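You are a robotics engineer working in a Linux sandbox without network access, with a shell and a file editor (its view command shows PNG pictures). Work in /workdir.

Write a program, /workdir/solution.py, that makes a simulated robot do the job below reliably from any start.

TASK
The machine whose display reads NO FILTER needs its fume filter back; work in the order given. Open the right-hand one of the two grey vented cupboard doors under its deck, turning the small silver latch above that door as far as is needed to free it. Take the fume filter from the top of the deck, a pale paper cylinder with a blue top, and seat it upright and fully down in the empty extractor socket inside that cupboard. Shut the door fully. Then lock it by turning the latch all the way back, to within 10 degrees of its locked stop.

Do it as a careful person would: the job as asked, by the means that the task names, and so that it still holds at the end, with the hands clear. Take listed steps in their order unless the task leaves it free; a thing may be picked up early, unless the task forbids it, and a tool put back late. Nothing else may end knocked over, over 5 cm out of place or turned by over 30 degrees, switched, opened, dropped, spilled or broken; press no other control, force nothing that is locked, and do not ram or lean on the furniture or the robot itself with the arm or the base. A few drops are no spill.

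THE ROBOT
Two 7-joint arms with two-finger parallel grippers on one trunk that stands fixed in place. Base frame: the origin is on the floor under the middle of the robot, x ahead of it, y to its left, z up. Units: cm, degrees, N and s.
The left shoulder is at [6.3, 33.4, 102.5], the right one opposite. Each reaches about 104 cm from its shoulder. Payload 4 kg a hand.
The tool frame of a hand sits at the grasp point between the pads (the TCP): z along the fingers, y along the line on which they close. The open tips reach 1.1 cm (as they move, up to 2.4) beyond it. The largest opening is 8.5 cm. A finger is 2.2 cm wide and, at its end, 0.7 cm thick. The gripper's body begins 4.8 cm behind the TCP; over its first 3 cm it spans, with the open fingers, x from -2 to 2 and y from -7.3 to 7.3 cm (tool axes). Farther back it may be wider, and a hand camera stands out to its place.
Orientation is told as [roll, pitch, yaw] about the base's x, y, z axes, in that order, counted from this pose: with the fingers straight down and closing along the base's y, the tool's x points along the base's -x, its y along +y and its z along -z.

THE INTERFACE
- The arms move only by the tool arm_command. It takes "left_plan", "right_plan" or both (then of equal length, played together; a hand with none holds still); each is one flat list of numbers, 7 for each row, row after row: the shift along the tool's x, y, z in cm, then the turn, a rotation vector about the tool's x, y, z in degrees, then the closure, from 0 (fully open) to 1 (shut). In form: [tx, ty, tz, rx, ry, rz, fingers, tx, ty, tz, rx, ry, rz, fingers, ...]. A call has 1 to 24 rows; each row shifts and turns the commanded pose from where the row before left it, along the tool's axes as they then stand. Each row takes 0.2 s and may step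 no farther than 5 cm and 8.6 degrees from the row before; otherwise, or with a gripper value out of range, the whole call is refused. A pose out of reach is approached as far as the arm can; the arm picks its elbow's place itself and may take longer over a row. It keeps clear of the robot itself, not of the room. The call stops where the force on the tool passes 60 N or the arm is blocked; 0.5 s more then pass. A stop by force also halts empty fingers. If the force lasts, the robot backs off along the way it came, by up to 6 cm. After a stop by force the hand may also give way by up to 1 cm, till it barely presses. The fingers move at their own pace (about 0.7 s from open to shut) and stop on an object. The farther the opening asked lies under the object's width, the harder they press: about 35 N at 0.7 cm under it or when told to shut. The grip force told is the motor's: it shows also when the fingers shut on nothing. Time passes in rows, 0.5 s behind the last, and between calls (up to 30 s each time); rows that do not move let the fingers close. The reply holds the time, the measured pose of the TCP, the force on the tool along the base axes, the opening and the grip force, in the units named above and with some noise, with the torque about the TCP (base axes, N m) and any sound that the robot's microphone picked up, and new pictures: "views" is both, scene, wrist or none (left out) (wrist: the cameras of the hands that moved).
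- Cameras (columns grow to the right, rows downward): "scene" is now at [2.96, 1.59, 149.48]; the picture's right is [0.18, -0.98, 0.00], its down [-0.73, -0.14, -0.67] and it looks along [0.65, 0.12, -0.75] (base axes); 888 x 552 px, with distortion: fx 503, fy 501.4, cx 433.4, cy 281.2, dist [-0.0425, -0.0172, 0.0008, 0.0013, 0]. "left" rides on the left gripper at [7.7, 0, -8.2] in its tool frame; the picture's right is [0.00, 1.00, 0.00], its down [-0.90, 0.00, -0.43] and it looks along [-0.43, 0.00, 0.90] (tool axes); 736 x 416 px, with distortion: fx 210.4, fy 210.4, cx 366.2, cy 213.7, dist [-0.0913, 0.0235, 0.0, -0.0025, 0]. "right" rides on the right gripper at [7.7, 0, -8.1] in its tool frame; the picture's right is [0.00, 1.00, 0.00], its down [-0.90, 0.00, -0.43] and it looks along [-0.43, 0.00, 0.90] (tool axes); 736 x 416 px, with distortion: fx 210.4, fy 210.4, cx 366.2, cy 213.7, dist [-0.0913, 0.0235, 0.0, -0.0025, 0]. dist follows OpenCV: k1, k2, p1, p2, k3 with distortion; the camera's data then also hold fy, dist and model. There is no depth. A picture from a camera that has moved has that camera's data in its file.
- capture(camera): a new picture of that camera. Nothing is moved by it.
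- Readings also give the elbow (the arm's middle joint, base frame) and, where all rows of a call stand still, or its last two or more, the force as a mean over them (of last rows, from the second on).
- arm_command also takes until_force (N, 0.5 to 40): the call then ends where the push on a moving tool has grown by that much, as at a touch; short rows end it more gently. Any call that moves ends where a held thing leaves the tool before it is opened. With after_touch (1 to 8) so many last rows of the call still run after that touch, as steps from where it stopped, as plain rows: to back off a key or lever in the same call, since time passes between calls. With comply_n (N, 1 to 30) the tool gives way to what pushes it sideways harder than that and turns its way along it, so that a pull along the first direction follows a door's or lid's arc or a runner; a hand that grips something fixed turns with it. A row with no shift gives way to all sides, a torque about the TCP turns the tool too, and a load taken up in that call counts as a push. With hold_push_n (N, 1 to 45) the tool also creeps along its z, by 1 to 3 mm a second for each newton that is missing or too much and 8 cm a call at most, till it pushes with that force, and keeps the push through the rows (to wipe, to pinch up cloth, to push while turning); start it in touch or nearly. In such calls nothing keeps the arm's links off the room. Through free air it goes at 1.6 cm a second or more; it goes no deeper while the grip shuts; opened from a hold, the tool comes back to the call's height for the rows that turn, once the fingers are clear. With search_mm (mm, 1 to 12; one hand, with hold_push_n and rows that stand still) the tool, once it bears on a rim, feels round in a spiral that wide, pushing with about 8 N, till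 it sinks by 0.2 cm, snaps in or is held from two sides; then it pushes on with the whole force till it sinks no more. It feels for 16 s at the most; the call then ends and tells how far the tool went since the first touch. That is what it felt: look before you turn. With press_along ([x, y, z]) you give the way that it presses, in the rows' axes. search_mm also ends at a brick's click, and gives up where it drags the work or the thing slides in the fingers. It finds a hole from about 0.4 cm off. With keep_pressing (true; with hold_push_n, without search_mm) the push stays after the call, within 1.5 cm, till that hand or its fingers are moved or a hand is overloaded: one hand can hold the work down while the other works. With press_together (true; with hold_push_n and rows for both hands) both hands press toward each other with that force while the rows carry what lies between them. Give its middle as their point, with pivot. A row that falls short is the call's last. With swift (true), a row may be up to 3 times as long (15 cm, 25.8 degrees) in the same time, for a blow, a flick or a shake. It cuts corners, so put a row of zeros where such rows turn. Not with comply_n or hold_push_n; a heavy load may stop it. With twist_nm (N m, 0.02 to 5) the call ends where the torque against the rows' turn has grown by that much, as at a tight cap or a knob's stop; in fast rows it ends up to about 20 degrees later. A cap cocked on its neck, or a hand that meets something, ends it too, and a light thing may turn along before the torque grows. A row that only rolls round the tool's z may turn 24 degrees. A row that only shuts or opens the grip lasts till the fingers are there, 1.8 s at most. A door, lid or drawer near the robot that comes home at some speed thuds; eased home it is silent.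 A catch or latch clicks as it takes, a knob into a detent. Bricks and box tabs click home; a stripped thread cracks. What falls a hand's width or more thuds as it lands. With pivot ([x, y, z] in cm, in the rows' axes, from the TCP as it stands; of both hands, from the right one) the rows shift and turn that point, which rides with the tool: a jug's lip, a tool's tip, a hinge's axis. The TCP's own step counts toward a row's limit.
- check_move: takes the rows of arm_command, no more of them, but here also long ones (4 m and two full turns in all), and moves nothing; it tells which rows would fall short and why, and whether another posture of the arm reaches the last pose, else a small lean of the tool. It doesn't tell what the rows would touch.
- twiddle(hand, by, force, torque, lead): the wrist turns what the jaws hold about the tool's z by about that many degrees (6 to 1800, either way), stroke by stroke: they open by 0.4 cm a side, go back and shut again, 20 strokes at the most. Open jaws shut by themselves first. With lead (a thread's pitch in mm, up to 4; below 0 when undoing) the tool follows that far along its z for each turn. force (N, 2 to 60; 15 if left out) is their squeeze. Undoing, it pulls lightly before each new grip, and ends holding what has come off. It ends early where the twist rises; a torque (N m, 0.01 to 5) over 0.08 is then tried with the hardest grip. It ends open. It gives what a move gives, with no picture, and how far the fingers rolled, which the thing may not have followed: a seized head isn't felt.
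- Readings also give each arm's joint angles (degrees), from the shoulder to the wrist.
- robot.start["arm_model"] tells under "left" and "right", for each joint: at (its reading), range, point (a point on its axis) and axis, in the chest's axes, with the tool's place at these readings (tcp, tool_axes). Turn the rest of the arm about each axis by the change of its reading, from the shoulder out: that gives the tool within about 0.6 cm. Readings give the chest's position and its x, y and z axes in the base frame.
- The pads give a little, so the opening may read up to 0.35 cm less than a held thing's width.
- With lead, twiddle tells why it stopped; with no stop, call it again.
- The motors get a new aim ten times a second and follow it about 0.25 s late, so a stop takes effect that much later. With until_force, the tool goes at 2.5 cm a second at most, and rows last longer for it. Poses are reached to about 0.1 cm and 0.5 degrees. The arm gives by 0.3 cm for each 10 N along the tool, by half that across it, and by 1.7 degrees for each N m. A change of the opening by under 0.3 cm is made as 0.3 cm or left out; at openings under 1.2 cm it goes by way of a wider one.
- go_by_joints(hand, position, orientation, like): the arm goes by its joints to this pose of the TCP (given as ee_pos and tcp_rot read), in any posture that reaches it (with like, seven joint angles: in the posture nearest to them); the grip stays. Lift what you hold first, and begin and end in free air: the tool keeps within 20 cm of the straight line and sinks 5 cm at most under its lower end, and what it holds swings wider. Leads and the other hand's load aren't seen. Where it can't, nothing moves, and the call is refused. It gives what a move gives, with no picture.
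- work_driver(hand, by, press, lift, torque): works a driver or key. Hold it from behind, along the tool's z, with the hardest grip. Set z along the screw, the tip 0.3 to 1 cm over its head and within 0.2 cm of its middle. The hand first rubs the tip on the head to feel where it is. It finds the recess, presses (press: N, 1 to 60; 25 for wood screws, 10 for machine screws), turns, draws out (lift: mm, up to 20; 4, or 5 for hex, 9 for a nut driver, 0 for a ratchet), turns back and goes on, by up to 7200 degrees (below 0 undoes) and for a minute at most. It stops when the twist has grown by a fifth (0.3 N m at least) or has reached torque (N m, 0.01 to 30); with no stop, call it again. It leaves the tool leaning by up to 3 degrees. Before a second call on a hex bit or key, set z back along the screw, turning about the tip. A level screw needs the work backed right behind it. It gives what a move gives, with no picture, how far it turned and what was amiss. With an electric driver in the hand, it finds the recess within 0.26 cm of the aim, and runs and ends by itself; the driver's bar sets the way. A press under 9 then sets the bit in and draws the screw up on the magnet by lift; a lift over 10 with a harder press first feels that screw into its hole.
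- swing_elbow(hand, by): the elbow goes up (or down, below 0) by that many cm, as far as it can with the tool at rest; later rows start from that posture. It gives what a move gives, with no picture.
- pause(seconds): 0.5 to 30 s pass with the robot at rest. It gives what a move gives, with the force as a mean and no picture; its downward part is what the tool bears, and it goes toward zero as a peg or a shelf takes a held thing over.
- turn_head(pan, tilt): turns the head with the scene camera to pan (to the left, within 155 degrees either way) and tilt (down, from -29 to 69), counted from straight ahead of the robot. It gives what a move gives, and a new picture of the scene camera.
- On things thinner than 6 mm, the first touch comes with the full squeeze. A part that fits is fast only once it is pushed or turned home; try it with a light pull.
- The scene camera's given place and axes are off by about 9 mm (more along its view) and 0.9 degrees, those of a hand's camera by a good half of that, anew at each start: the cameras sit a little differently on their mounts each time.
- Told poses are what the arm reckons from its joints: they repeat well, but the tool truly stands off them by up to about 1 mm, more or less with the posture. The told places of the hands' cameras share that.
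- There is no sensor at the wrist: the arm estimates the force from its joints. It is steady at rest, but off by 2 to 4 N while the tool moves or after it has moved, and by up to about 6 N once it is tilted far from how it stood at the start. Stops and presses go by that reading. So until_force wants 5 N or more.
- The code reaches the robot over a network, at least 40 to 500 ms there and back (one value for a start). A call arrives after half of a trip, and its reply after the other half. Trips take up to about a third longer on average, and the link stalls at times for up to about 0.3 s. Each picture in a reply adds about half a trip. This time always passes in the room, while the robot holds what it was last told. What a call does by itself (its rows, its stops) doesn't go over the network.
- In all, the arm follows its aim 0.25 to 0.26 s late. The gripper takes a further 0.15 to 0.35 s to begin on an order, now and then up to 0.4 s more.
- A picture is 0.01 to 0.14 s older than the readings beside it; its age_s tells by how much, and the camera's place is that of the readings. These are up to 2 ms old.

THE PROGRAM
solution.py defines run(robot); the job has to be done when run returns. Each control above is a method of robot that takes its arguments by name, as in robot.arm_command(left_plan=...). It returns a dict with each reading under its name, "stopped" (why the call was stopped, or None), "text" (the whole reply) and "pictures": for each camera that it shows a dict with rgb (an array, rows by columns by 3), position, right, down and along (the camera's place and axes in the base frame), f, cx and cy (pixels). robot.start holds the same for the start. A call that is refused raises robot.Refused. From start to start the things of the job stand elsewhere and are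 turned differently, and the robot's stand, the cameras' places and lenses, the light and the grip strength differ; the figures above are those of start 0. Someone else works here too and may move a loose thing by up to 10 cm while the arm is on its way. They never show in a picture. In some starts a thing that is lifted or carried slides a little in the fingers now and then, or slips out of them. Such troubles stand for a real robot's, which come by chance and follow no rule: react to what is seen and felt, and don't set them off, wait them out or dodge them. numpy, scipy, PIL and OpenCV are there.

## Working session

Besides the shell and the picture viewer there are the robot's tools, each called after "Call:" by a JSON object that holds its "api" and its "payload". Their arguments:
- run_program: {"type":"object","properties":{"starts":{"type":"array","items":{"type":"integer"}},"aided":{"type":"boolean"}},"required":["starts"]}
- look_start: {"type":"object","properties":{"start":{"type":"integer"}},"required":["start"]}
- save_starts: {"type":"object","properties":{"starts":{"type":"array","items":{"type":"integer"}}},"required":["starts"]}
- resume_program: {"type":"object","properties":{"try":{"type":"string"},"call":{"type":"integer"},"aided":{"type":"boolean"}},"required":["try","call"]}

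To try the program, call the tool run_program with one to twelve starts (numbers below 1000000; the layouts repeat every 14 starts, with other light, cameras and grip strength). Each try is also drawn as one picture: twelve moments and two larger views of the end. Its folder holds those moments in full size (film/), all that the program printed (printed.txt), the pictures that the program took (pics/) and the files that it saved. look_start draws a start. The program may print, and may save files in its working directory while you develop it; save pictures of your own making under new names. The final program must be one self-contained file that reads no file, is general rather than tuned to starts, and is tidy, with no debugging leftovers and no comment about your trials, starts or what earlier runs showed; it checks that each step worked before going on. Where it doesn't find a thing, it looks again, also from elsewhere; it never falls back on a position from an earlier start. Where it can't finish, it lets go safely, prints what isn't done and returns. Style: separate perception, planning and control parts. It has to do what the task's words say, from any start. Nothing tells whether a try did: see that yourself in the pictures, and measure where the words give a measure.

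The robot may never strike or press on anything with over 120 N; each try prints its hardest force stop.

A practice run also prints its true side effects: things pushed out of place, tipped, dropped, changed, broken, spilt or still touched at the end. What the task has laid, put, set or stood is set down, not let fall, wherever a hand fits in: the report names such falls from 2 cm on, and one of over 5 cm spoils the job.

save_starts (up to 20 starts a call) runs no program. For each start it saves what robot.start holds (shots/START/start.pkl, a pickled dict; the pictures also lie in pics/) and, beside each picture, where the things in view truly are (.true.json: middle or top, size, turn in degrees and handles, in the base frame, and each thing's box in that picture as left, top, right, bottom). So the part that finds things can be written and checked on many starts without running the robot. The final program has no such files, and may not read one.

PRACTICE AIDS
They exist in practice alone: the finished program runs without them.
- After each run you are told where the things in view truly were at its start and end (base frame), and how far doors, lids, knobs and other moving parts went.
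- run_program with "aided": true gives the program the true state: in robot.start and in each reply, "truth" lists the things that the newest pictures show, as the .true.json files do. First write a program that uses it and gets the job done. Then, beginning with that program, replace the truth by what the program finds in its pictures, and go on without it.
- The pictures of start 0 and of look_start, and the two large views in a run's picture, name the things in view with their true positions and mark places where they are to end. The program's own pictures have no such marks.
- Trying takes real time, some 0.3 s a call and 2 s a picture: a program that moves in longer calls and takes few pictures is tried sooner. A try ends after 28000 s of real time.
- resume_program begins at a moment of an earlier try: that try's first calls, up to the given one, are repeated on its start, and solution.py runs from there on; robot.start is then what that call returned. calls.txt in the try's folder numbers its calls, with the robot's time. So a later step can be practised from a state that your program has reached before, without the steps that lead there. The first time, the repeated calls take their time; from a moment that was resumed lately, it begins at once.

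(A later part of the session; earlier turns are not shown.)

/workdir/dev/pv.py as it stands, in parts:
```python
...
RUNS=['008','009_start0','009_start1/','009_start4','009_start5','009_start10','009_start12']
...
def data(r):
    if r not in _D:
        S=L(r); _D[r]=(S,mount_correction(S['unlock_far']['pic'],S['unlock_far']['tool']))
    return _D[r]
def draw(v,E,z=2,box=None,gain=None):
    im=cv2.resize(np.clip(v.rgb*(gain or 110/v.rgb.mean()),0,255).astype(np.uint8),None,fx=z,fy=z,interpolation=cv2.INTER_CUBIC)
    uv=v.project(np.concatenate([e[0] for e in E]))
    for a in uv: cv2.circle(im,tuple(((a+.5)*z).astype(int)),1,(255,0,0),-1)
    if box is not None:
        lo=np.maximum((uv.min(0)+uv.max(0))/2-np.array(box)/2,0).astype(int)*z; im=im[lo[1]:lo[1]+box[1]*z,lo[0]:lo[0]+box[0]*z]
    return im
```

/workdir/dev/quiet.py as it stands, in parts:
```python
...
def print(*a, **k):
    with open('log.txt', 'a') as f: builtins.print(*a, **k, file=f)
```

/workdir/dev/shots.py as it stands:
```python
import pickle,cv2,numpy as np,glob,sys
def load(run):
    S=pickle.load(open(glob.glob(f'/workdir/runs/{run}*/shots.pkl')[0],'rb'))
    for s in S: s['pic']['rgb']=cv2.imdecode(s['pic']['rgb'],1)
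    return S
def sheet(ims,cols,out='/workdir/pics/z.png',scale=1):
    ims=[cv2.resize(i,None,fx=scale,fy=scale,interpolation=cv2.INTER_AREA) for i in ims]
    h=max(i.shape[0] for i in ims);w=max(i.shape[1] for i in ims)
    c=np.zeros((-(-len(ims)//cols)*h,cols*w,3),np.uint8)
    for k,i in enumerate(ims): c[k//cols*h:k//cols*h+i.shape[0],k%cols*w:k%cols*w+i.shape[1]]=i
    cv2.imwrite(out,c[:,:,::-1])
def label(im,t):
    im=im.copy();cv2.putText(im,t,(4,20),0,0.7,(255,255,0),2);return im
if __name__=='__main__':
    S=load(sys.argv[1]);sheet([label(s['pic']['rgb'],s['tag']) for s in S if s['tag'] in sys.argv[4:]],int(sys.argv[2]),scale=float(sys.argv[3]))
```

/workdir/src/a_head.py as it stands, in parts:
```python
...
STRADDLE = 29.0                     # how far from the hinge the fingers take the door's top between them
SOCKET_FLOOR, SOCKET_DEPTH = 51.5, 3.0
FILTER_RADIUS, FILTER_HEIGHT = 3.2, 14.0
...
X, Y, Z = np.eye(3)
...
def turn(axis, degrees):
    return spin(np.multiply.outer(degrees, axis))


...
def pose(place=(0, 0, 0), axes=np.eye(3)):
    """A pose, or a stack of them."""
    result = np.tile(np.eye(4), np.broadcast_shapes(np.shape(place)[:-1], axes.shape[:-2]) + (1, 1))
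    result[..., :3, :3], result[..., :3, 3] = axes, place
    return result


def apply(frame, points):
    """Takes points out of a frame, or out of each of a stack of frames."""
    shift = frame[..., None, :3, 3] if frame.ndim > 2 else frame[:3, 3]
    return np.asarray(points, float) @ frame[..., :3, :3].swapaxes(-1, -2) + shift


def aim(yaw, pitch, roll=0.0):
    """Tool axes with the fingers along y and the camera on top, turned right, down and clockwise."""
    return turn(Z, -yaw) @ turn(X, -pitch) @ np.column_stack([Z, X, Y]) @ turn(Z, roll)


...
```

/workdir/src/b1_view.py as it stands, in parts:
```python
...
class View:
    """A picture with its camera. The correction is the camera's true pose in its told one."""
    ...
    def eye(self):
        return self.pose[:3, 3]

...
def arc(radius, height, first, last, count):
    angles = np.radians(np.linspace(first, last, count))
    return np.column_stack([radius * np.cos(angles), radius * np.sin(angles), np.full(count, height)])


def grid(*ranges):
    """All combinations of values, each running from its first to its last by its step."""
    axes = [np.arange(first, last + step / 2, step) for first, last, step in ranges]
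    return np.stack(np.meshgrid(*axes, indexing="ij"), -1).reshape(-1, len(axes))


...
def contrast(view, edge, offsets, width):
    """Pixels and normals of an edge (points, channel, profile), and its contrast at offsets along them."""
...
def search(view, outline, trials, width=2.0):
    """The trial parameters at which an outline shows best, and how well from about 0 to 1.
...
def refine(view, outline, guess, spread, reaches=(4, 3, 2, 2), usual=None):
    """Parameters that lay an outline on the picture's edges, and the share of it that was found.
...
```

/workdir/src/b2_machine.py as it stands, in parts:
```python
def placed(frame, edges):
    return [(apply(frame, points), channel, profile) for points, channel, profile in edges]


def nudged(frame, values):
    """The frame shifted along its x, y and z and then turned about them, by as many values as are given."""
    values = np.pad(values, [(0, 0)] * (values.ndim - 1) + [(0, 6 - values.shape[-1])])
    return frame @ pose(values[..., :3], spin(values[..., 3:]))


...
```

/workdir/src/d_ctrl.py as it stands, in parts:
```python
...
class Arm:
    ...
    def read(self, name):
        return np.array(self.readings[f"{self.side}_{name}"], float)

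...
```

View /workdir/pics/z.png

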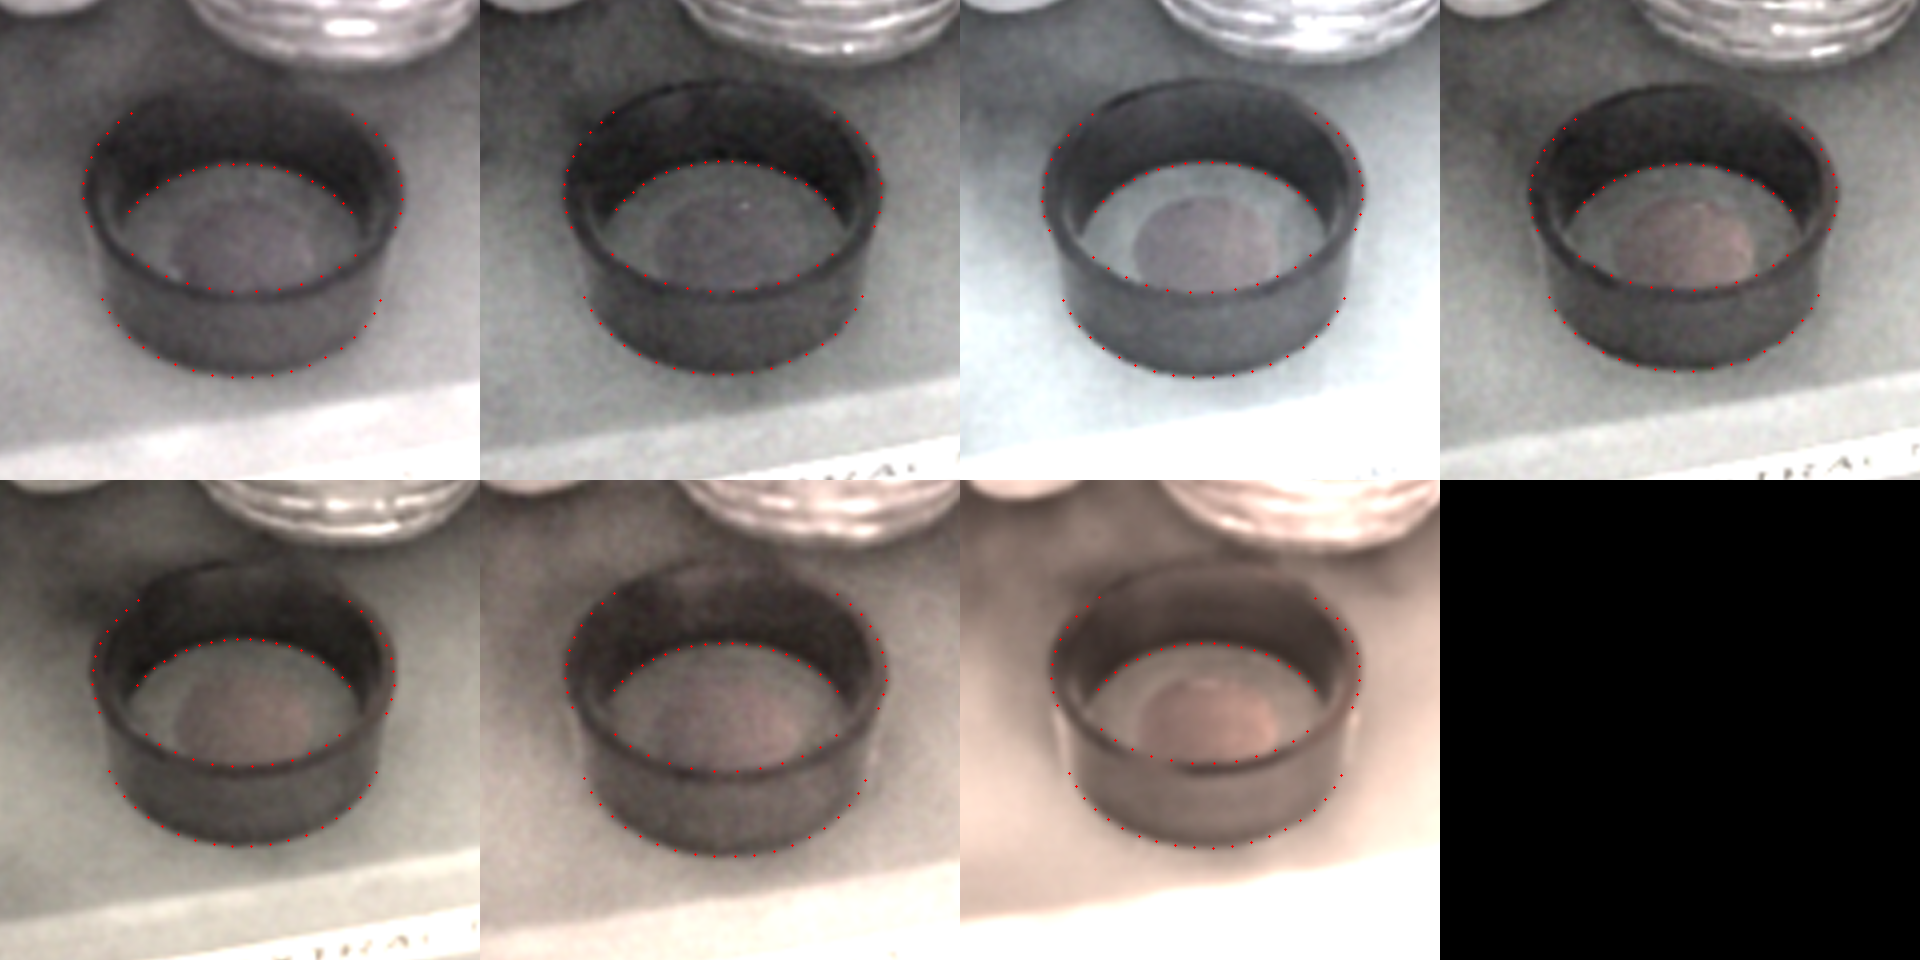

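```bash
cd /workdir; python3 - <<'E'
s=open('src/b1_view.py').read()
s=s.replace('''    angles = np.radians(np.linspace(first, last, count))
    return np.column_stack([radius * np.cos(angles), radius * np.sin(angles), np.full(count, height)])''','''    angles = np.radians(np.linspace(first, last, count, axis=-1))
    return np.stack([radius * np.cos(angles), radius * np.sin(angles), height + 0 * angles], -1)''')
open('src/b1_view.py','w').write(s)
E
cat > src/b3_filter.py <<'E'


def facing(frame, eye):
    """The frame turned about its z till its x points at the eye, and the eye's place in it."""
    x, y, z = np.moveaxis(np.sum((eye - frame[..., :3, 3])[..., None] * frame[..., :3, :3], -2), -1, 0)
    return frame @ pose(axes=turn(Z, np.degrees(np.arctan2(y, x)))), np.hypot(x, y), z


def find_socket(view, around, reach):
    """The middle of the empty socket's floor, within that reach of a place at its height, or None."""
    ring = [(arc(3.54, 0, 115, 245, 20), "light", "falls"),
            (arc(4.05, 0, -65, 65, 20), "light", "rises"),
            (arc(4.05, SOCKET_DEPTH, 65, 130, 10), "light", "rises"),
            (arc(4.05, SOCKET_DEPTH, 230, 295, 10), "light", "rises"),
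            (arc(3.6, SOCKET_DEPTH, -45, 45, 12), "light", "falls")]

    def outline(values):
        return placed(facing(pose(around + values), view.eye)[0], ring)

    values, score = search(view, outline, grid(*[(-reach, reach, reach / 50)] * 2, (0, 0, 1)))
    values, share = refine(view, outline, values, np.array([1, 1, 0.05]))
    print('socket', values, score, share)  # DEV
    return around + values if score > 0.35 and share > 0.6 else None

PR,FR,FH=3.05,3.1,1.0
def filter_edges(frame, eye):
    """The edges of the filter, whose frame lies in the middle of its foot with z toward its cap."""
    frame, distance, height = facing(frame, eye)
    half = np.degrees(np.arccos(np.minimum(FILTER_RADIUS / distance, 0.9)))
    top_shows = height > FILTER_HEIGHT
    edges = [(arc(3.15, FILTER_HEIGHT, half, np.where(top_shows, 360 - half, -half), 24), "blue", "falls"),
             (arc(3.18, 12.8, 5 - half, half - 5, 24), "blue", "falls"),
             (arc(FR, FH, 15 - half, half - 15, 14), "light", "falls")]
    for side, order in ((half, 1), (-half, -1)):
        edges += [(arc(3.2, np.linspace(12.95, 13.75, 5)[::order], side, side, 5), "blue", "falls"),
                  (arc(PR, np.linspace(2, 12, 12)[::order], side, side, 12), "light", "changes")]
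    return placed(frame, edges)


def fit_filter(view, frame_at, trials, spread, width):
    """The filter's frame among these trials, refined, and how well it shows."""
    def outline(values):
        return filter_edges(frame_at(values), view.eye)

    values, score = search(view, outline, trials, width)
    values, share = refine(view, outline, values, np.array(spread), (int(2 * width), int(width) + 1, 3, 2, 2))
    print('   filter', values, round(score, 2), round(share, 2))  # DEV
    return frame_at(values), share


def filter_near(view, frame, reach):
    """The filter, within that reach of where it is thought to be and at the same height, or None."""
    def frame_at(values):
        return pose(values[..., :3]) @ nudged(frame, values[..., 3:] @ np.eye(6)[3:5])

    trials = grid(*[(-reach, reach, reach / 40)] * 2, *[(0, 0, 1)] * 3)
    found, share = fit_filter(view, frame_at, trials, [2, 2, 0.1, 0.2, 0.2], 4.0)
    return found if share > 0.45 else None


def filter_in_hand(view, frame):
    """The filter, slid or tipped from the frame in which the fingers took it, or None."""
    cap = frame @ pose(FILTER_HEIGHT * Z)

    def frame_at(values):
        return nudged(cap, values) @ pose(-FILTER_HEIGHT * Z)

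    trials = grid((0, 0, 1), (-3, 3.6, 0.2), (-4.4, 1.6, 0.2), (-24, 24, 6), (0, 0, 1))
    found, share = fit_filter(view, frame_at, trials, [0.3, 2, 2, 10, 1], 6.0)
    return found if share > 0.45 else None
E
sed -i 's/SOCKET_FLOOR, SOCKET_DEPTH = 51.5, 3.0/SOCKET_FLOOR, SOCKET_DEPTH = 51.5, 2.7/' src/a_head.py
cat > /tmp/t.py <<'E'
exec(open('/workdir/dev/pv.py').read())
import time
ims=[]
rng=np.random.default_rng(0)
def pr(F,s):
    if F is None: print('NONE'); return
    t=s['truth']['fume filter']; T=s['tool']
    print('      ',tag,'centre err (tool)',(apply(F,7*Z)-t['centre'])@T[:3,:3],'tilt',np.degrees(np.arccos(F[2,2])).round(1),t['tilt'], 'axis',np.degrees(F[:3,2]@T[:3,:3]-Z@T[:3,:3]).round(1))
_p=print
for r in RUNS:
    S,c=data(r); M=S['machine']['M']; print(r)
    a=find_socket(View(S['socket_far']['pic'],c),apply(M,(-3,15,51.5)),12); b=find_socket(View(S['socket_near']['pic'],c),a,2); print(apply(inv(M),a),apply(inv(M),b))
    for tag in ('filter_far','filter_near','filter_at','grasped','lifted','carried','mouth','above','seated','released'):
        s=S[tag]; v=View(s['pic'],c); t0=time.time()
        if tag.startswith('filter') or tag=='released':
            R=12 if tag=='filter_far' else 2
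            F=filter_near(v,pose(np.array(s['truth']['fume filter']['centre'])-7*Z+rng.uniform(-R,R,3)*[.8,.8,0]),R)
        else: F=filter_in_hand(v,s['tool']@pose(0.3*Z,aim(0,15).T)@pose(-6.5*Z))
        pr(F,s)
        if r in('009_start4','009_start10') and F is not None: ims.append(label(draw(v,filter_edges(F,v.eye),1,(300,340)),tag))
print(time.time()-t0)
sheet(ims,7)
E
python3 /tmp/t.py | awk '/^   filter/{a=$(NF-1)" "$NF; next}{print $0, a; a=""}'
```

```text
008 
socket [-0.   -2.28 -0.07] 0.6859195 0.6805555555555556 
socket [-0.18 -0.13  0.06] 0.9561435 0.9722222222222222 
[-1.39 13.39 51.43] [-1.43 13.16 51.49] 
       filter_far centre err (tool) [ 0.08  0.04 -0.1 ] tilt 0.3 0 axis [-0.   0.3 -0.2] 0.93 0.79
       filter_near centre err (tool) [ 0.07  0.07 -0.11] tilt 0.4 0 axis [-0.   0.4 -0. ] 0.92 0.79
       filter_at centre err (tool) [ 0.09  0.16 -0.03] tilt 0.3 0 axis [-0.   0.3 -0.1] 0.85 0.64
       grasped centre err (tool) [ 0.08  0.09 -0.03] tilt 0.5 0 axis [-0.1  0.4 -0.2] 0.82 0.56
NONE 0.83 0.44
       carried centre err (tool) [-0.02  0.11 -0.16] tilt 0.8 1 axis [0.2 0.  0.7] 0.65 0.75
NONE 0.67 0.44
       above centre err (tool) [0.03 0.09 0.01] tilt 0.2 0 axis [0.1 0.  0.2] 0.79 0.5
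       seated centre err (tool) [ 0.04  0.06 -0.23] tilt 1.1 0 axis [0.3 0.3 1.1] 0.87 0.71
       released centre err (tool) [0.05 0.12 0.43] tilt 0.4 0 axis [-0.1  0.2 -0.3] 0.93 0.76
009_start0 
socket [-0.12 -2.28 -0.06] 0.8276933 0.7083333333333334 
socket [-0.1  -0.06  0.03] 0.96402836 0.9583333333333334 
[-1.48 13.3  51.44] [-1.51 13.19 51.48] 
       filter_far centre err (tool) [ 0.01 -0.04  0.35] tilt 0.2 0 axis [-0.   0.2 -0.2] 0.84 0.84
       filter_near centre err (tool) [ 0.02 -0.05  0.27] tilt 0.5 0 axis [-0.1  0.4 -0.3] 0.87 0.85
       filter_at centre err (tool) [-0.01 -0.01  0.09] tilt 0.3 0 axis [-0.   0.3 -0.1] 0.89 0.72
       grasped centre err (tool) [-0.02 -0.    0.03] tilt 0.3 0 axis [-0.1  0.2 -0.2] 0.88 0.74
       lifted centre err (tool) [-0.06  0.05  0.04] tilt 0.1 0 axis [-0.   0.1 -0.1] 0.85 0.69
       carried centre err (tool) [-0.03  0.05 -0.14] tilt 1.3 0 axis [0.3 0.4 1.2] 0.72 0.8
       mouth centre err (tool) [ 0.06  0.09 -0.09] tilt 0.5 0 axis [0.1 0.4 0.2] 0.7 0.79
       above centre err (tool) [-0.05  0.08 -0.14] tilt 1.2 0 axis [0.3 0.5 1.1] 0.78 0.81
       seated centre err (tool) [-0.04  0.03 -0.16] tilt 1.2 0 axis [0.3 0.2 1.1] 0.96 0.88
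       released centre err (tool) [-0.02  0.06  0.25] tilt 0.3 0 axis [-0.   0.3 -0.1] 0.94 0.82
009_start1/ 
socket [-0.29 -1.83 -0.04] 0.8040507 0.8055555555555556 
socket [-0.11 -0.21  0.02] 0.9786341 0.9722222222222222 
[-1.91 13.5  51.46] [-1.84 13.27 51.48] 
       filter_far centre err (tool) [ 0.07 -0.37 -0.14] tilt 0.3 0 axis [-0.1 -0.2 -0.2] 0.97 0.84
       filter_near centre err (tool) [ 0.05 -0.32 -0.  ] tilt 0.2 0 axis [-0.  -0.2 -0.1] 0.97 0.78
       filter_at centre err (tool) [ 0.01 -0.32  0.07] tilt 0.3 0 axis [-0.1 -0.1 -0.2] 0.87 0.72
       grasped centre err (tool) [ 0.01 -0.29  0.03] tilt 0.5 0 axis [-0.1 -0.2 -0.4] 0.83 0.68
       lifted centre err (tool) [ 0.03 -0.34  0.  ] tilt 0.5 0 axis [-0.1  0.3 -0.4] 0.81 0.68
       carried centre err (tool) [ 0.01 -0.24 -0.23] tilt 1.1 0 axis [ 0.2 -0.4  1. ] 0.81 0.74
       mouth centre err (tool) [ 0.07 -0.26 -0.09] tilt 0.5 0 axis [ 0.1 -0.2  0.5] 0.75 0.75
       above centre err (tool) [-0.05 -0.32 -0.09] tilt 1.5 0 axis [ 0.4 -0.1  1.5] 0.83 0.76
       seated centre err (tool) [-0.06 -0.27 -0.11] tilt 1.3 0 axis [ 0.3 -0.2  1.2] 0.87 0.8
       released centre err (tool) [-0.03 -0.28  0.43] tilt 0.6 0 axis [-0.2 -0.1 -0.6] 0.97 0.72
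009_start4 
socket [-0.17 -2.07 -0.03] 0.80516267 0.8472222222222222 
socket [-0.06 -0.15  0.02] 0.9794763 0.9861111111111112 
[-1.66 13.42 51.47] [-1.59 13.27 51.49] 
       filter_far centre err (tool) [0.11 0.03 0.24] tilt 0.2 0 axis [-0.   0.1 -0.1] 0.9 0.81
       filter_near centre err (tool) [0.12 0.06 0.19] tilt 0.4 0 axis [-0.1 -0.  -0.4] 0.86 0.72
       filter_at centre err (tool) [0.08 0.08 0.05] tilt 0.3 0 axis [-0.1 -0.1 -0.3] 0.89 0.82
       grasped centre err (tool) [0.08 0.07 0.01] tilt 0.4 0 axis [-0.1 -0.1 -0.3] 0.9 0.81
       lifted centre err (tool) [0.07 0.06 0.13] tilt 0.4 0 axis [-0.1 -0.1 -0.4] 0.81 0.77
       carried centre err (tool) [ 0.06 -0.02  0.09] tilt 0.8 0 axis [-0.1  0.6 -0.5] 0.79 0.8
       mouth centre err (tool) [ 0.09 -0.   -0.17] tilt 1.2 3 axis [-0.3  0.3 -1.1] 0.95 0.77
       above centre err (tool) [ 0.1  -0.01  0.1 ] tilt 0.7 1 axis [0.2 0.1 0.6] 0.82 0.65
       seated centre err (tool) [ 0.09 -0.06  0.07] tilt 0.7 1 axis [0.1 0.4 0.5] 0.95 0.68
       released centre err (tool) [ 0.06 -0.    0.34] tilt 0.3 0 axis [-0.1  0.1 -0.2] 0.97 0.79
009_start5 
socket [-0.35 -2.33 -0.07] 0.83064926 0.75 
socket [ 0.05  0.04 -0.04] 0.9618628 0.9305555555555556 
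[-1.6  13.11 51.43] [-1.59 13.18 51.39] 
       filter_far centre err (tool) [ 0.   -0.03  0.25] tilt 0.3 0 axis [ 0.1 -0.1  0.2] 0.96 0.9
       filter_near centre err (tool) [ 0.04 -0.09  0.11] tilt 0.1 0 axis [-0.  -0.1 -0.1] 0.97 0.77
       filter_at centre err (tool) [ 0.05 -0.04  0.12] tilt 0.2 0 axis [ 0.  -0.2  0.1] 0.89 0.73
       grasped centre err (tool) [ 0.01 -0.06  0.04] tilt 0.2 0 axis [ 0.  -0.2  0.1] 0.89 0.71
       lifted centre err (tool) [ 0.07 -0.03  0.06] tilt 0.2 0 axis [ 0.  -0.2  0.1] 0.88 0.74
       carried centre err (tool) [ 0.04 -0.01  0.08] tilt 0.6 1 axis [ 0.1 -0.3  0.6] 0.81 0.76
       mouth centre err (tool) [ 0.08  0.01 -0.05] tilt 0.5 0 axis [ 0.1 -0.3  0.3] 0.91 0.77
NONE 0.81 0.35
       seated centre err (tool) [ 0.03 -0.06  0.03] tilt 0.4 0 axis [ 0.1 -0.1  0.4] 0.96 0.7
       released centre err (tool) [-0.04 -0.06  0.4 ] tilt 0.2 0 axis [-0.  -0.  -0.2] 0.96 0.8
009_start10 
socket [ 0.03 -2.05 -0.03] 0.7648752 0.7361111111111112 
socket [-0.19 -0.26  0.02] 0.9658962 0.9305555555555556 
[-1.53 13.58 51.47] [-1.48 13.26 51.49] 
       filter_far centre err (tool) [ 0.06 -0.08 -0.12] tilt 0.2 0 axis [-0.  -0.  -0.2] 0.95 0.82
       filter_near centre err (tool) [ 0.02 -0.06 -0.07] tilt 0.2 0 axis [-0.   0.2 -0.1] 0.94 0.79
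       filter_at centre err (tool) [-0.    0.01  0.01] tilt 0.1 0 axis [-0.   0.  -0.1] 0.85 0.69
       grasped centre err (tool) [ 0.02 -0.03  0.05] tilt 0.4 0 axis [-0.1  0.  -0.4] 0.87 0.56
       lifted centre err (tool) [ 0.04 -0.04  0.03] tilt 0.4 0 axis [-0.1  0.2 -0.3] 0.84 0.6
       carried centre err (tool) [-0.04  0.12 -0.45] tilt 4.2 0 axis [ 0.8 -1.7  3.8] 0.87 0.62
       mouth centre err (tool) [ 0.02  0.21 -0.69] tilt 5.7 0 axis [ 1.1 -2.3  5.1] 0.86 0.48
NONE 0.47 0.45
NONE 0.46 0.38
NONE 0.21 0.22
009_start12 
socket [-0.01 -2.11 -0.03] 0.7460058 0.7083333333333334 
socket [-0.16 -0.24  0.01] 0.9437185 0.9583333333333334 
[-1.52 13.5  51.47] [-1.47 13.22 51.49] 
       filter_far centre err (tool) [0.06 0.07 0.12] tilt 0.1 0 axis [0.  0.  0.1] 0.89 0.89
       filter_near centre err (tool) [0.05 0.09 0.21] tilt 0.3 0 axis [-0.  -0.3 -0.1] 0.86 0.76
       filter_at centre err (tool) [0.03 0.06 0.14] tilt 0.4 0 axis [-0.1 -0.1 -0.4] 0.76 0.76
       grasped centre err (tool) [ 0.02 -0.    0.06] tilt 0.2 0 axis [-0.1 -0.1 -0.2] 0.81 0.73
       lifted centre err (tool) [0.01 0.03 0.09] tilt 0.3 0 axis [-0.1  0.  -0.3] 0.84 0.73
       carried centre err (tool) [0.09 0.02 0.17] tilt 1.0 1 axis [-0.2 -0.6 -0.7] 0.8 0.73
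       mouth centre err (tool) [-0.02  0.01 -0.02] tilt 0.2 0 axis [-0.   0.2 -0.1] 0.74 0.64
       above centre err (tool) [0.03 0.03 0.06] tilt 2.1 2 axis [-0.6  0.3 -2. ] 0.74 0.55
       seated centre err (tool) [ 0.01  0.09 -0.02] tilt 0.9 0 axis [ 0.2 -0.2  0.8] 0.88 0.72
       released centre err (tool) [0.05 0.02 0.43] tilt 0.5 0 axis [-0.1  0.1 -0.5] 0.95 0.73
0.2716939449310303 
```

View /workdir/pics/z.png

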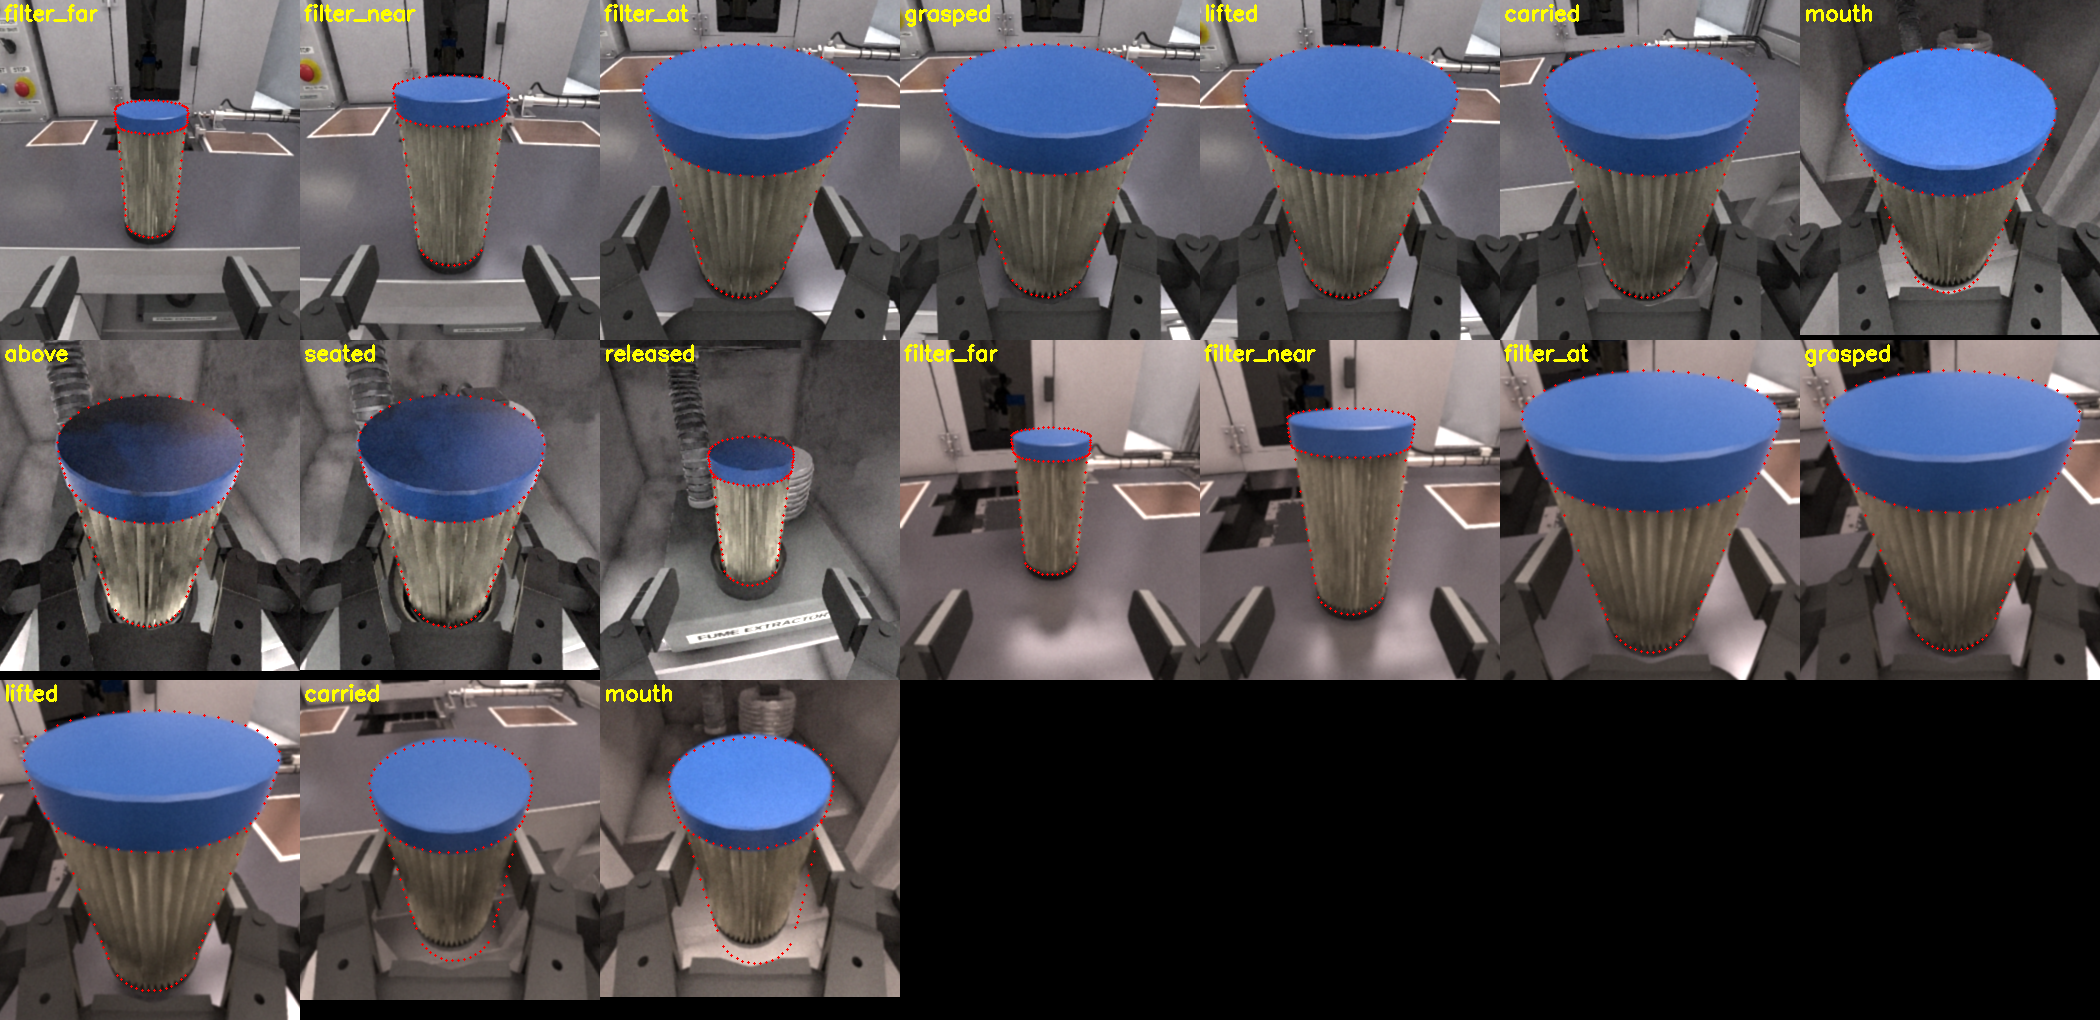

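```bash
cd /workdir; cat > /tmp/t.py <<'E'
exec(open('/workdir/dev/pv.py').read())
import builtins
def print(*a,**k): pass
V={}
def mk(opts):
    def filter_edges(frame, eye):
        frame, distance, height = facing(frame, eye)
        half = np.degrees(np.arccos(np.minimum(FILTER_RADIUS / distance, 0.9)))
        top=arc(3.15, FILTER_HEIGHT, half, np.where(height > FILTER_HEIGHT, 360 - half, -half), 24)
        edges = [(top, "blue", "falls"),(arc(3.18, 12.8, 5 - half, half - 5, 24), "blue", "falls")]
        if 'T' in opts: edges+=[(top,'light','changes')]
        if 'N' in opts: edges+=[(arc(3.2,13.87,10-half,half-10,16),'light','falls')]
        if 'F' in opts: edges+=[(arc(3.1, 1.0, 15 - half, half - 15, 14), "light", "falls")]
        if 'f' in opts: edges+=[(arc(3.1, 1.0, 15 - half, half - 15, 14), "blue", "rises")]
        for side, order in ((half, 1), (-half, -1)):
            edges += [(arc(3.2, np.linspace(12.95, 13.75, 5)[::order], side, side, 5), "blue", "falls")]
            if 'p' in opts: edges+=[(arc(3.05, np.linspace(2, 12, 12)[::order], side, side, 12), "blue", "rises")]
        return placed(frame, edges)
    return filter_edges
views=[]
for r in RUNS:
    S,c=data(r)
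    for tag in ('grasped','lifted','carried','mouth','above'):
        if r=='009_start10' and tag=='above': continue
        views.append((r,tag,View(S[tag]['pic'],c),S[tag]))
for opts in ('','N','TN','pf','TNpf','Npf','NpfF'):
    filter_edges=mk(opts); E=[]
    for r,tag,v,s in views:
        cap=s['tool']@pose(0.3*Z,aim(0,15).T)@pose(7.5*Z)
        F,sh=fit_filter(v,lambda x:nudged(cap,x)@pose(-14*Z),grid((0, 0, 1), (-3, 3.6, 0.2), (-4.4, 1.6, 0.2), (-24, 24, 6), (0, 0, 1)),[.3,2,2,10,1],6.)
        t=s['truth']['fume filter']; e=(apply(F,7*Z)-t['centre'])@s['tool'][:3,:3]@aim(0,15).T
        if r=='009_start1/': e[0]+=.3
        E.append([*e,np.degrees(np.arccos(F[2,2]))-t['tilt'],sh])
    E=np.array(E); ab=np.array([t=='above' for _,t,_,_ in views])
    builtins.print(opts.ljust(6),'mean',E[~ab].mean(0),'sd',E[~ab].std(0),'max',abs(E[~ab]).max(0)[:4],'minshare',E[~ab,4].min().round(2)); builtins.print('     above',E[ab].mean(0),E[ab].std(0),abs(E[ab]).max(0)[:4],E[ab,4].min().round(2))
E
python3 /tmp/t.py
```

```text
       mean [0.01 0.   0.03 0.3  0.85] sd [0.06 0.05 0.04 0.4  0.18] max [0.17 0.13 0.11 1.1 ] minshare 0.38
     above [ 0.02 -0.51 -0.26  5.53  0.76] [0.11 0.66 0.41 7.55 0.09] [ 0.2   1.61  1.11 18.97] 0.62
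N      mean [ 0.02 -0.01  0.04  0.33  0.85] sd [0.06 0.06 0.04 0.38 0.17] max [0.17 0.12 0.11 0.99] minshare 0.36
     above [-0.03 -0.84 -0.71 10.37  0.47] [0.14 0.79 0.81 9.97 0.2 ] [ 0.33  1.71  1.86 21.69] 0.14
TN     mean [ 0.02 -0.01  0.04  0.31  0.83] sd [0.06 0.05 0.04 0.41 0.15] max [0.17 0.12 0.11 1.15] minshare 0.36
     above [ 0.05 -0.04  0.03  0.24  0.6 ] [0.04 0.04 0.04 0.48 0.24] [0.1  0.12 0.09 0.75] 0.18
pf     mean [ 0.02 -0.02  0.05  0.17  0.69] sd [0.05 0.06 0.05 0.37 0.17] max [0.17 0.18 0.16 0.92] minshare 0.23
     above [ 0.04  0.01 -0.    0.34  0.67] [0.05 0.03 0.04 0.54 0.04] [0.1  0.05 0.06 1.13] 0.64
TNpf   mean [ 0.02 -0.02  0.04  0.24  0.73] sd [0.05 0.06 0.05 0.36 0.16] max [0.17 0.18 0.16 1.02] minshare 0.25
     above [ 0.04 -0.02  0.03  0.22  0.56] [0.04 0.05 0.04 0.39 0.15] [0.09 0.12 0.08 0.67] 0.29
Npf    mean [ 0.02 -0.01  0.05  0.2   0.73] sd [0.05 0.06 0.05 0.4  0.18] max [0.17 0.18 0.16 0.93] minshare 0.21
     above [ 0.04 -0.03  0.03  0.16  0.51] [0.04 0.05 0.04 0.46 0.13] [0.09 0.12 0.08 0.8 ] 0.29
NpfF   mean [0.02 0.04 0.04 0.25 0.73] sd [0.05 0.05 0.04 0.31 0.06] max [0.17 0.16 0.11 0.77] minshare 0.46
     above [ 0.03 -0.05  0.03  0.48  0.51] [0.04 0.11 0.03 0.56 0.16] [0.08 0.18 0.07 1.25] 0.25
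```

```bash
cd /workdir; python3 - <<'E'
s=open('/tmp/t.py').read()
s=s[:s.index("for opts in (")]+'''
filter_edges=mk('Tpf'); ims=[]
for r,tag,v,s in views:
    cap=s['tool']@pose(0.3*Z,aim(0,15).T)@pose(7.5*Z)
    F,sh=fit_filter(v,lambda x:nudged(cap,x)@pose(-14*Z),grid((0, 0, 1), (-3, 3.6, 0.2), (-4.4, 1.6, 0.2), (-24, 24, 6), (0, 0, 1)),[.3,2,2,10,1],6.)
    off=np.linspace(-4,4,41); out=[]
    for e in filter_edges(F,v.eye):
        c=contrast(v,e,off,1.5)[2]; out.append((np.median(off[c.argmax(1)]).round(1),np.median(c.max(1)).round(2)))
    builtins.print(r,tag,round(sh,2),np.array(out).T.ravel())
    if sh<.55: ims.append(label(draw(v,filter_edges(F,v.eye),2,(300,340)),r+tag))
sheet(ims[:6],3)
'''
open('/tmp/t2.py','w').write(s)
E
python3 /tmp/t2.py
```

```text
008 grasped 0.73 [-0.4   0.    0.1  -0.8  -0.4   0.1   1.8   1.1   0.39  0.57  0.11  0.11  0.22  0.14  0.24  0.1 ]
008 lifted 0.59 [-1.2   1.7  -0.4  -0.4   1.   -0.2   1.6   1.5   0.37  0.56  0.25  0.12  0.24  0.13  0.14  0.1 ]
008 carried 0.8 [-0.5   0.    1.2  -0.5   0.    2.1  -0.4   1.1   0.37  0.55  0.23  0.1   0.31  0.08  0.23  0.08]
008 mouth 0.84 [ 0.4  -0.2  -0.7  -0.8   0.4   1.8   0.6   0.7   0.48  0.54  0.75  0.08  0.31  0.08  0.19  0.09]
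008 above 0.58 [-0.9   1.4  -1.   -0.1   1.4   2.4   0.6   4.    0.07  0.43  0.3   0.11  0.13  0.09  0.11  0.08]
009_start0 grasped 0.38 [-3.2  -1.    1.   -1.9  -0.4  -1.   -4.   -0.5   0.4   0.61  0.49  0.12  0.27  0.12  0.22  0.12]
009_start0 lifted 0.79 [-0.2  -0.2   0.2  -1.1   0.    0.8   0.2   1.8   0.4   0.6   0.39  0.11  0.26  0.12  0.27  0.11]
009_start0 carried 0.31 [-2.7  -1.2   0.8  -2.2   2.6   1.8  -4.   -1.6   0.42  0.65  0.35  0.09  0.28  0.08  0.1   0.09]
009_start0 mouth 0.85 [ 0.6  -0.2  -0.4  -0.5   0.6   1.7   0.2   0.7   0.48  0.6   0.81  0.09  0.28  0.07  0.17  0.09]
009_start0 above 0.68 [-0.5   0.    0.1  -0.6  -1.2   2.2  -1.2   2.1   0.08  0.47  0.37  0.1   0.15  0.08  0.1   0.08]
009_start1/ grasped 0.74 [-0.2   0.    0.1  -0.4  -0.4   1.1  -1.2   1.2   0.45  0.67  0.22  0.1   0.22  0.12  0.16  0.1 ]
009_start1/ lifted 0.75 [-0.1  -0.2  -0.1  -0.4   0.2   1.3  -0.6   1.5   0.45  0.68  0.24  0.11  0.24  0.12  0.18  0.1 ]
009_start1/ carried 0.27 [-2.7  -3.   -1.3  -3.6  -2.4   0.8  -4.   -1.    0.42  0.67  0.36  0.09  0.32  0.08  0.22  0.07]
009_start1/ mouth 0.42 [-0.7  -4.   -1.4  -3.4  -1.8   0.1  -4.   -1.8   0.49  0.64  0.75  0.1   0.31  0.08  0.15  0.09]
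009_start1/ above 0.68 [-0.5   0.2   0.   -0.7  -0.8   2.5  -0.6   2.5   0.05  0.51  0.44  0.1   0.16  0.08  0.12  0.08]
009_start4 grasped 0.78 [-0.2  -0.1   0.3  -0.8   0.    0.8  -0.2   1.4   0.49  0.65  0.14  0.14  0.33  0.13  0.27  0.11]
009_start4 lifted 0.48 [ 0.9  -3.8   1.3  -0.7   1.8   1.   -3.2   1.2   0.48  0.64  0.16  0.13  0.31  0.13  0.27  0.13]
009_start4 carried 0.79 [-0.1   0.    0.4  -1.2   0.2   1.5   0.    1.4   0.43  0.65  0.22  0.11  0.32  0.1   0.26  0.08]
009_start4 mouth 0.85 [ 0.5  -0.1  -0.4  -0.7  -0.2   0.8  -1.2   0.3   0.53  0.6   0.68  0.11  0.34  0.08  0.39  0.09]
009_start4 above 0.75 [-0.3   0.2   0.   -0.2  -1.8   2.   -0.6   3.6   0.08  0.52  0.45  0.1   0.28  0.06  0.26  0.07]
009_start5 grasped 0.54 [-0.5  -4.   -0.3   0.5  -3.4   0.3  -0.6   2.1   0.42  0.58  0.24  0.12  0.35  0.11  0.28  0.1 ]
009_start5 lifted 0.52 [ 0.3  -4.    1.    0.4  -4.   -0.1  -0.2   1.9   0.44  0.4   0.19  0.09  0.34  0.12  0.26  0.1 ]
009_start5 carried 0.84 [ 0.    0.    0.4   0.    0.    1.2  -0.4   1.6   0.43  0.61  0.37  0.11  0.32  0.09  0.25  0.07]
009_start5 mouth 0.88 [ 0.4  -0.2  -0.5  -0.4   0.4   0.6   0.2   0.9   0.5   0.6   0.73  0.11  0.3   0.08  0.26  0.1 ]
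009_start5 above 0.77 [-0.5  -0.1   0.   -0.3   1.    0.7   0.4   2.8   0.05  0.48  0.41  0.1   0.17  0.08  0.12  0.09]
009_start10 grasped 0.73 [-0.4  -0.2   0.2  -0.8   0.    0.5   1.6   1.2   0.38  0.57  0.21  0.09  0.33  0.13  0.2   0.1 ]
009_start10 lifted 0.71 [-0.4   0.   -0.4  -0.8   0.2   0.9   0.    0.5   0.38  0.57  0.17  0.11  0.25  0.13  0.19  0.11]
009_start10 carried 0.83 [ 0.    0.   -0.2  -0.3  -0.4   2.5  -0.6   2.4   0.41  0.5   0.16  0.09  0.34  0.08  0.39  0.08]
009_start10 mouth 0.89 [ 0.6   0.   -0.5   0.   -0.8   0.9  -1.    0.6   0.53  0.47  0.75  0.08  0.46  0.07  0.42  0.08]
009_start12 grasped 0.77 [ 0.1  -0.4   0.4  -2.1   0.2   0.5   0.6   1.5   0.36  0.57  0.11  0.09  0.35  0.1   0.28  0.11]
009_start12 lifted 0.83 [ 0.   -0.2  -0.1  -1.6   0.8   0.6   0.2   0.9   0.37  0.57  0.11  0.1   0.33  0.1   0.29  0.1 ]
009_start12 carried 0.7 [-0.5  -0.4   1.   -2.4  -0.2   1.4  -0.4   0.4   0.37  0.53  0.26  0.09  0.28  0.08  0.22  0.09]
009_start12 mouth 0.72 [ 1.2   0.4   0.2  -2.2   2.    1.4   0.8   0.8   0.47  0.52  0.72  0.11  0.28  0.06  0.16  0.08]
009_start12 above 0.67 [-0.9  -0.1   0.   -0.5   0.4   2.4   1.2   3.7   0.07  0.45  0.45  0.09  0.18  0.06  0.12  0.07]
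```

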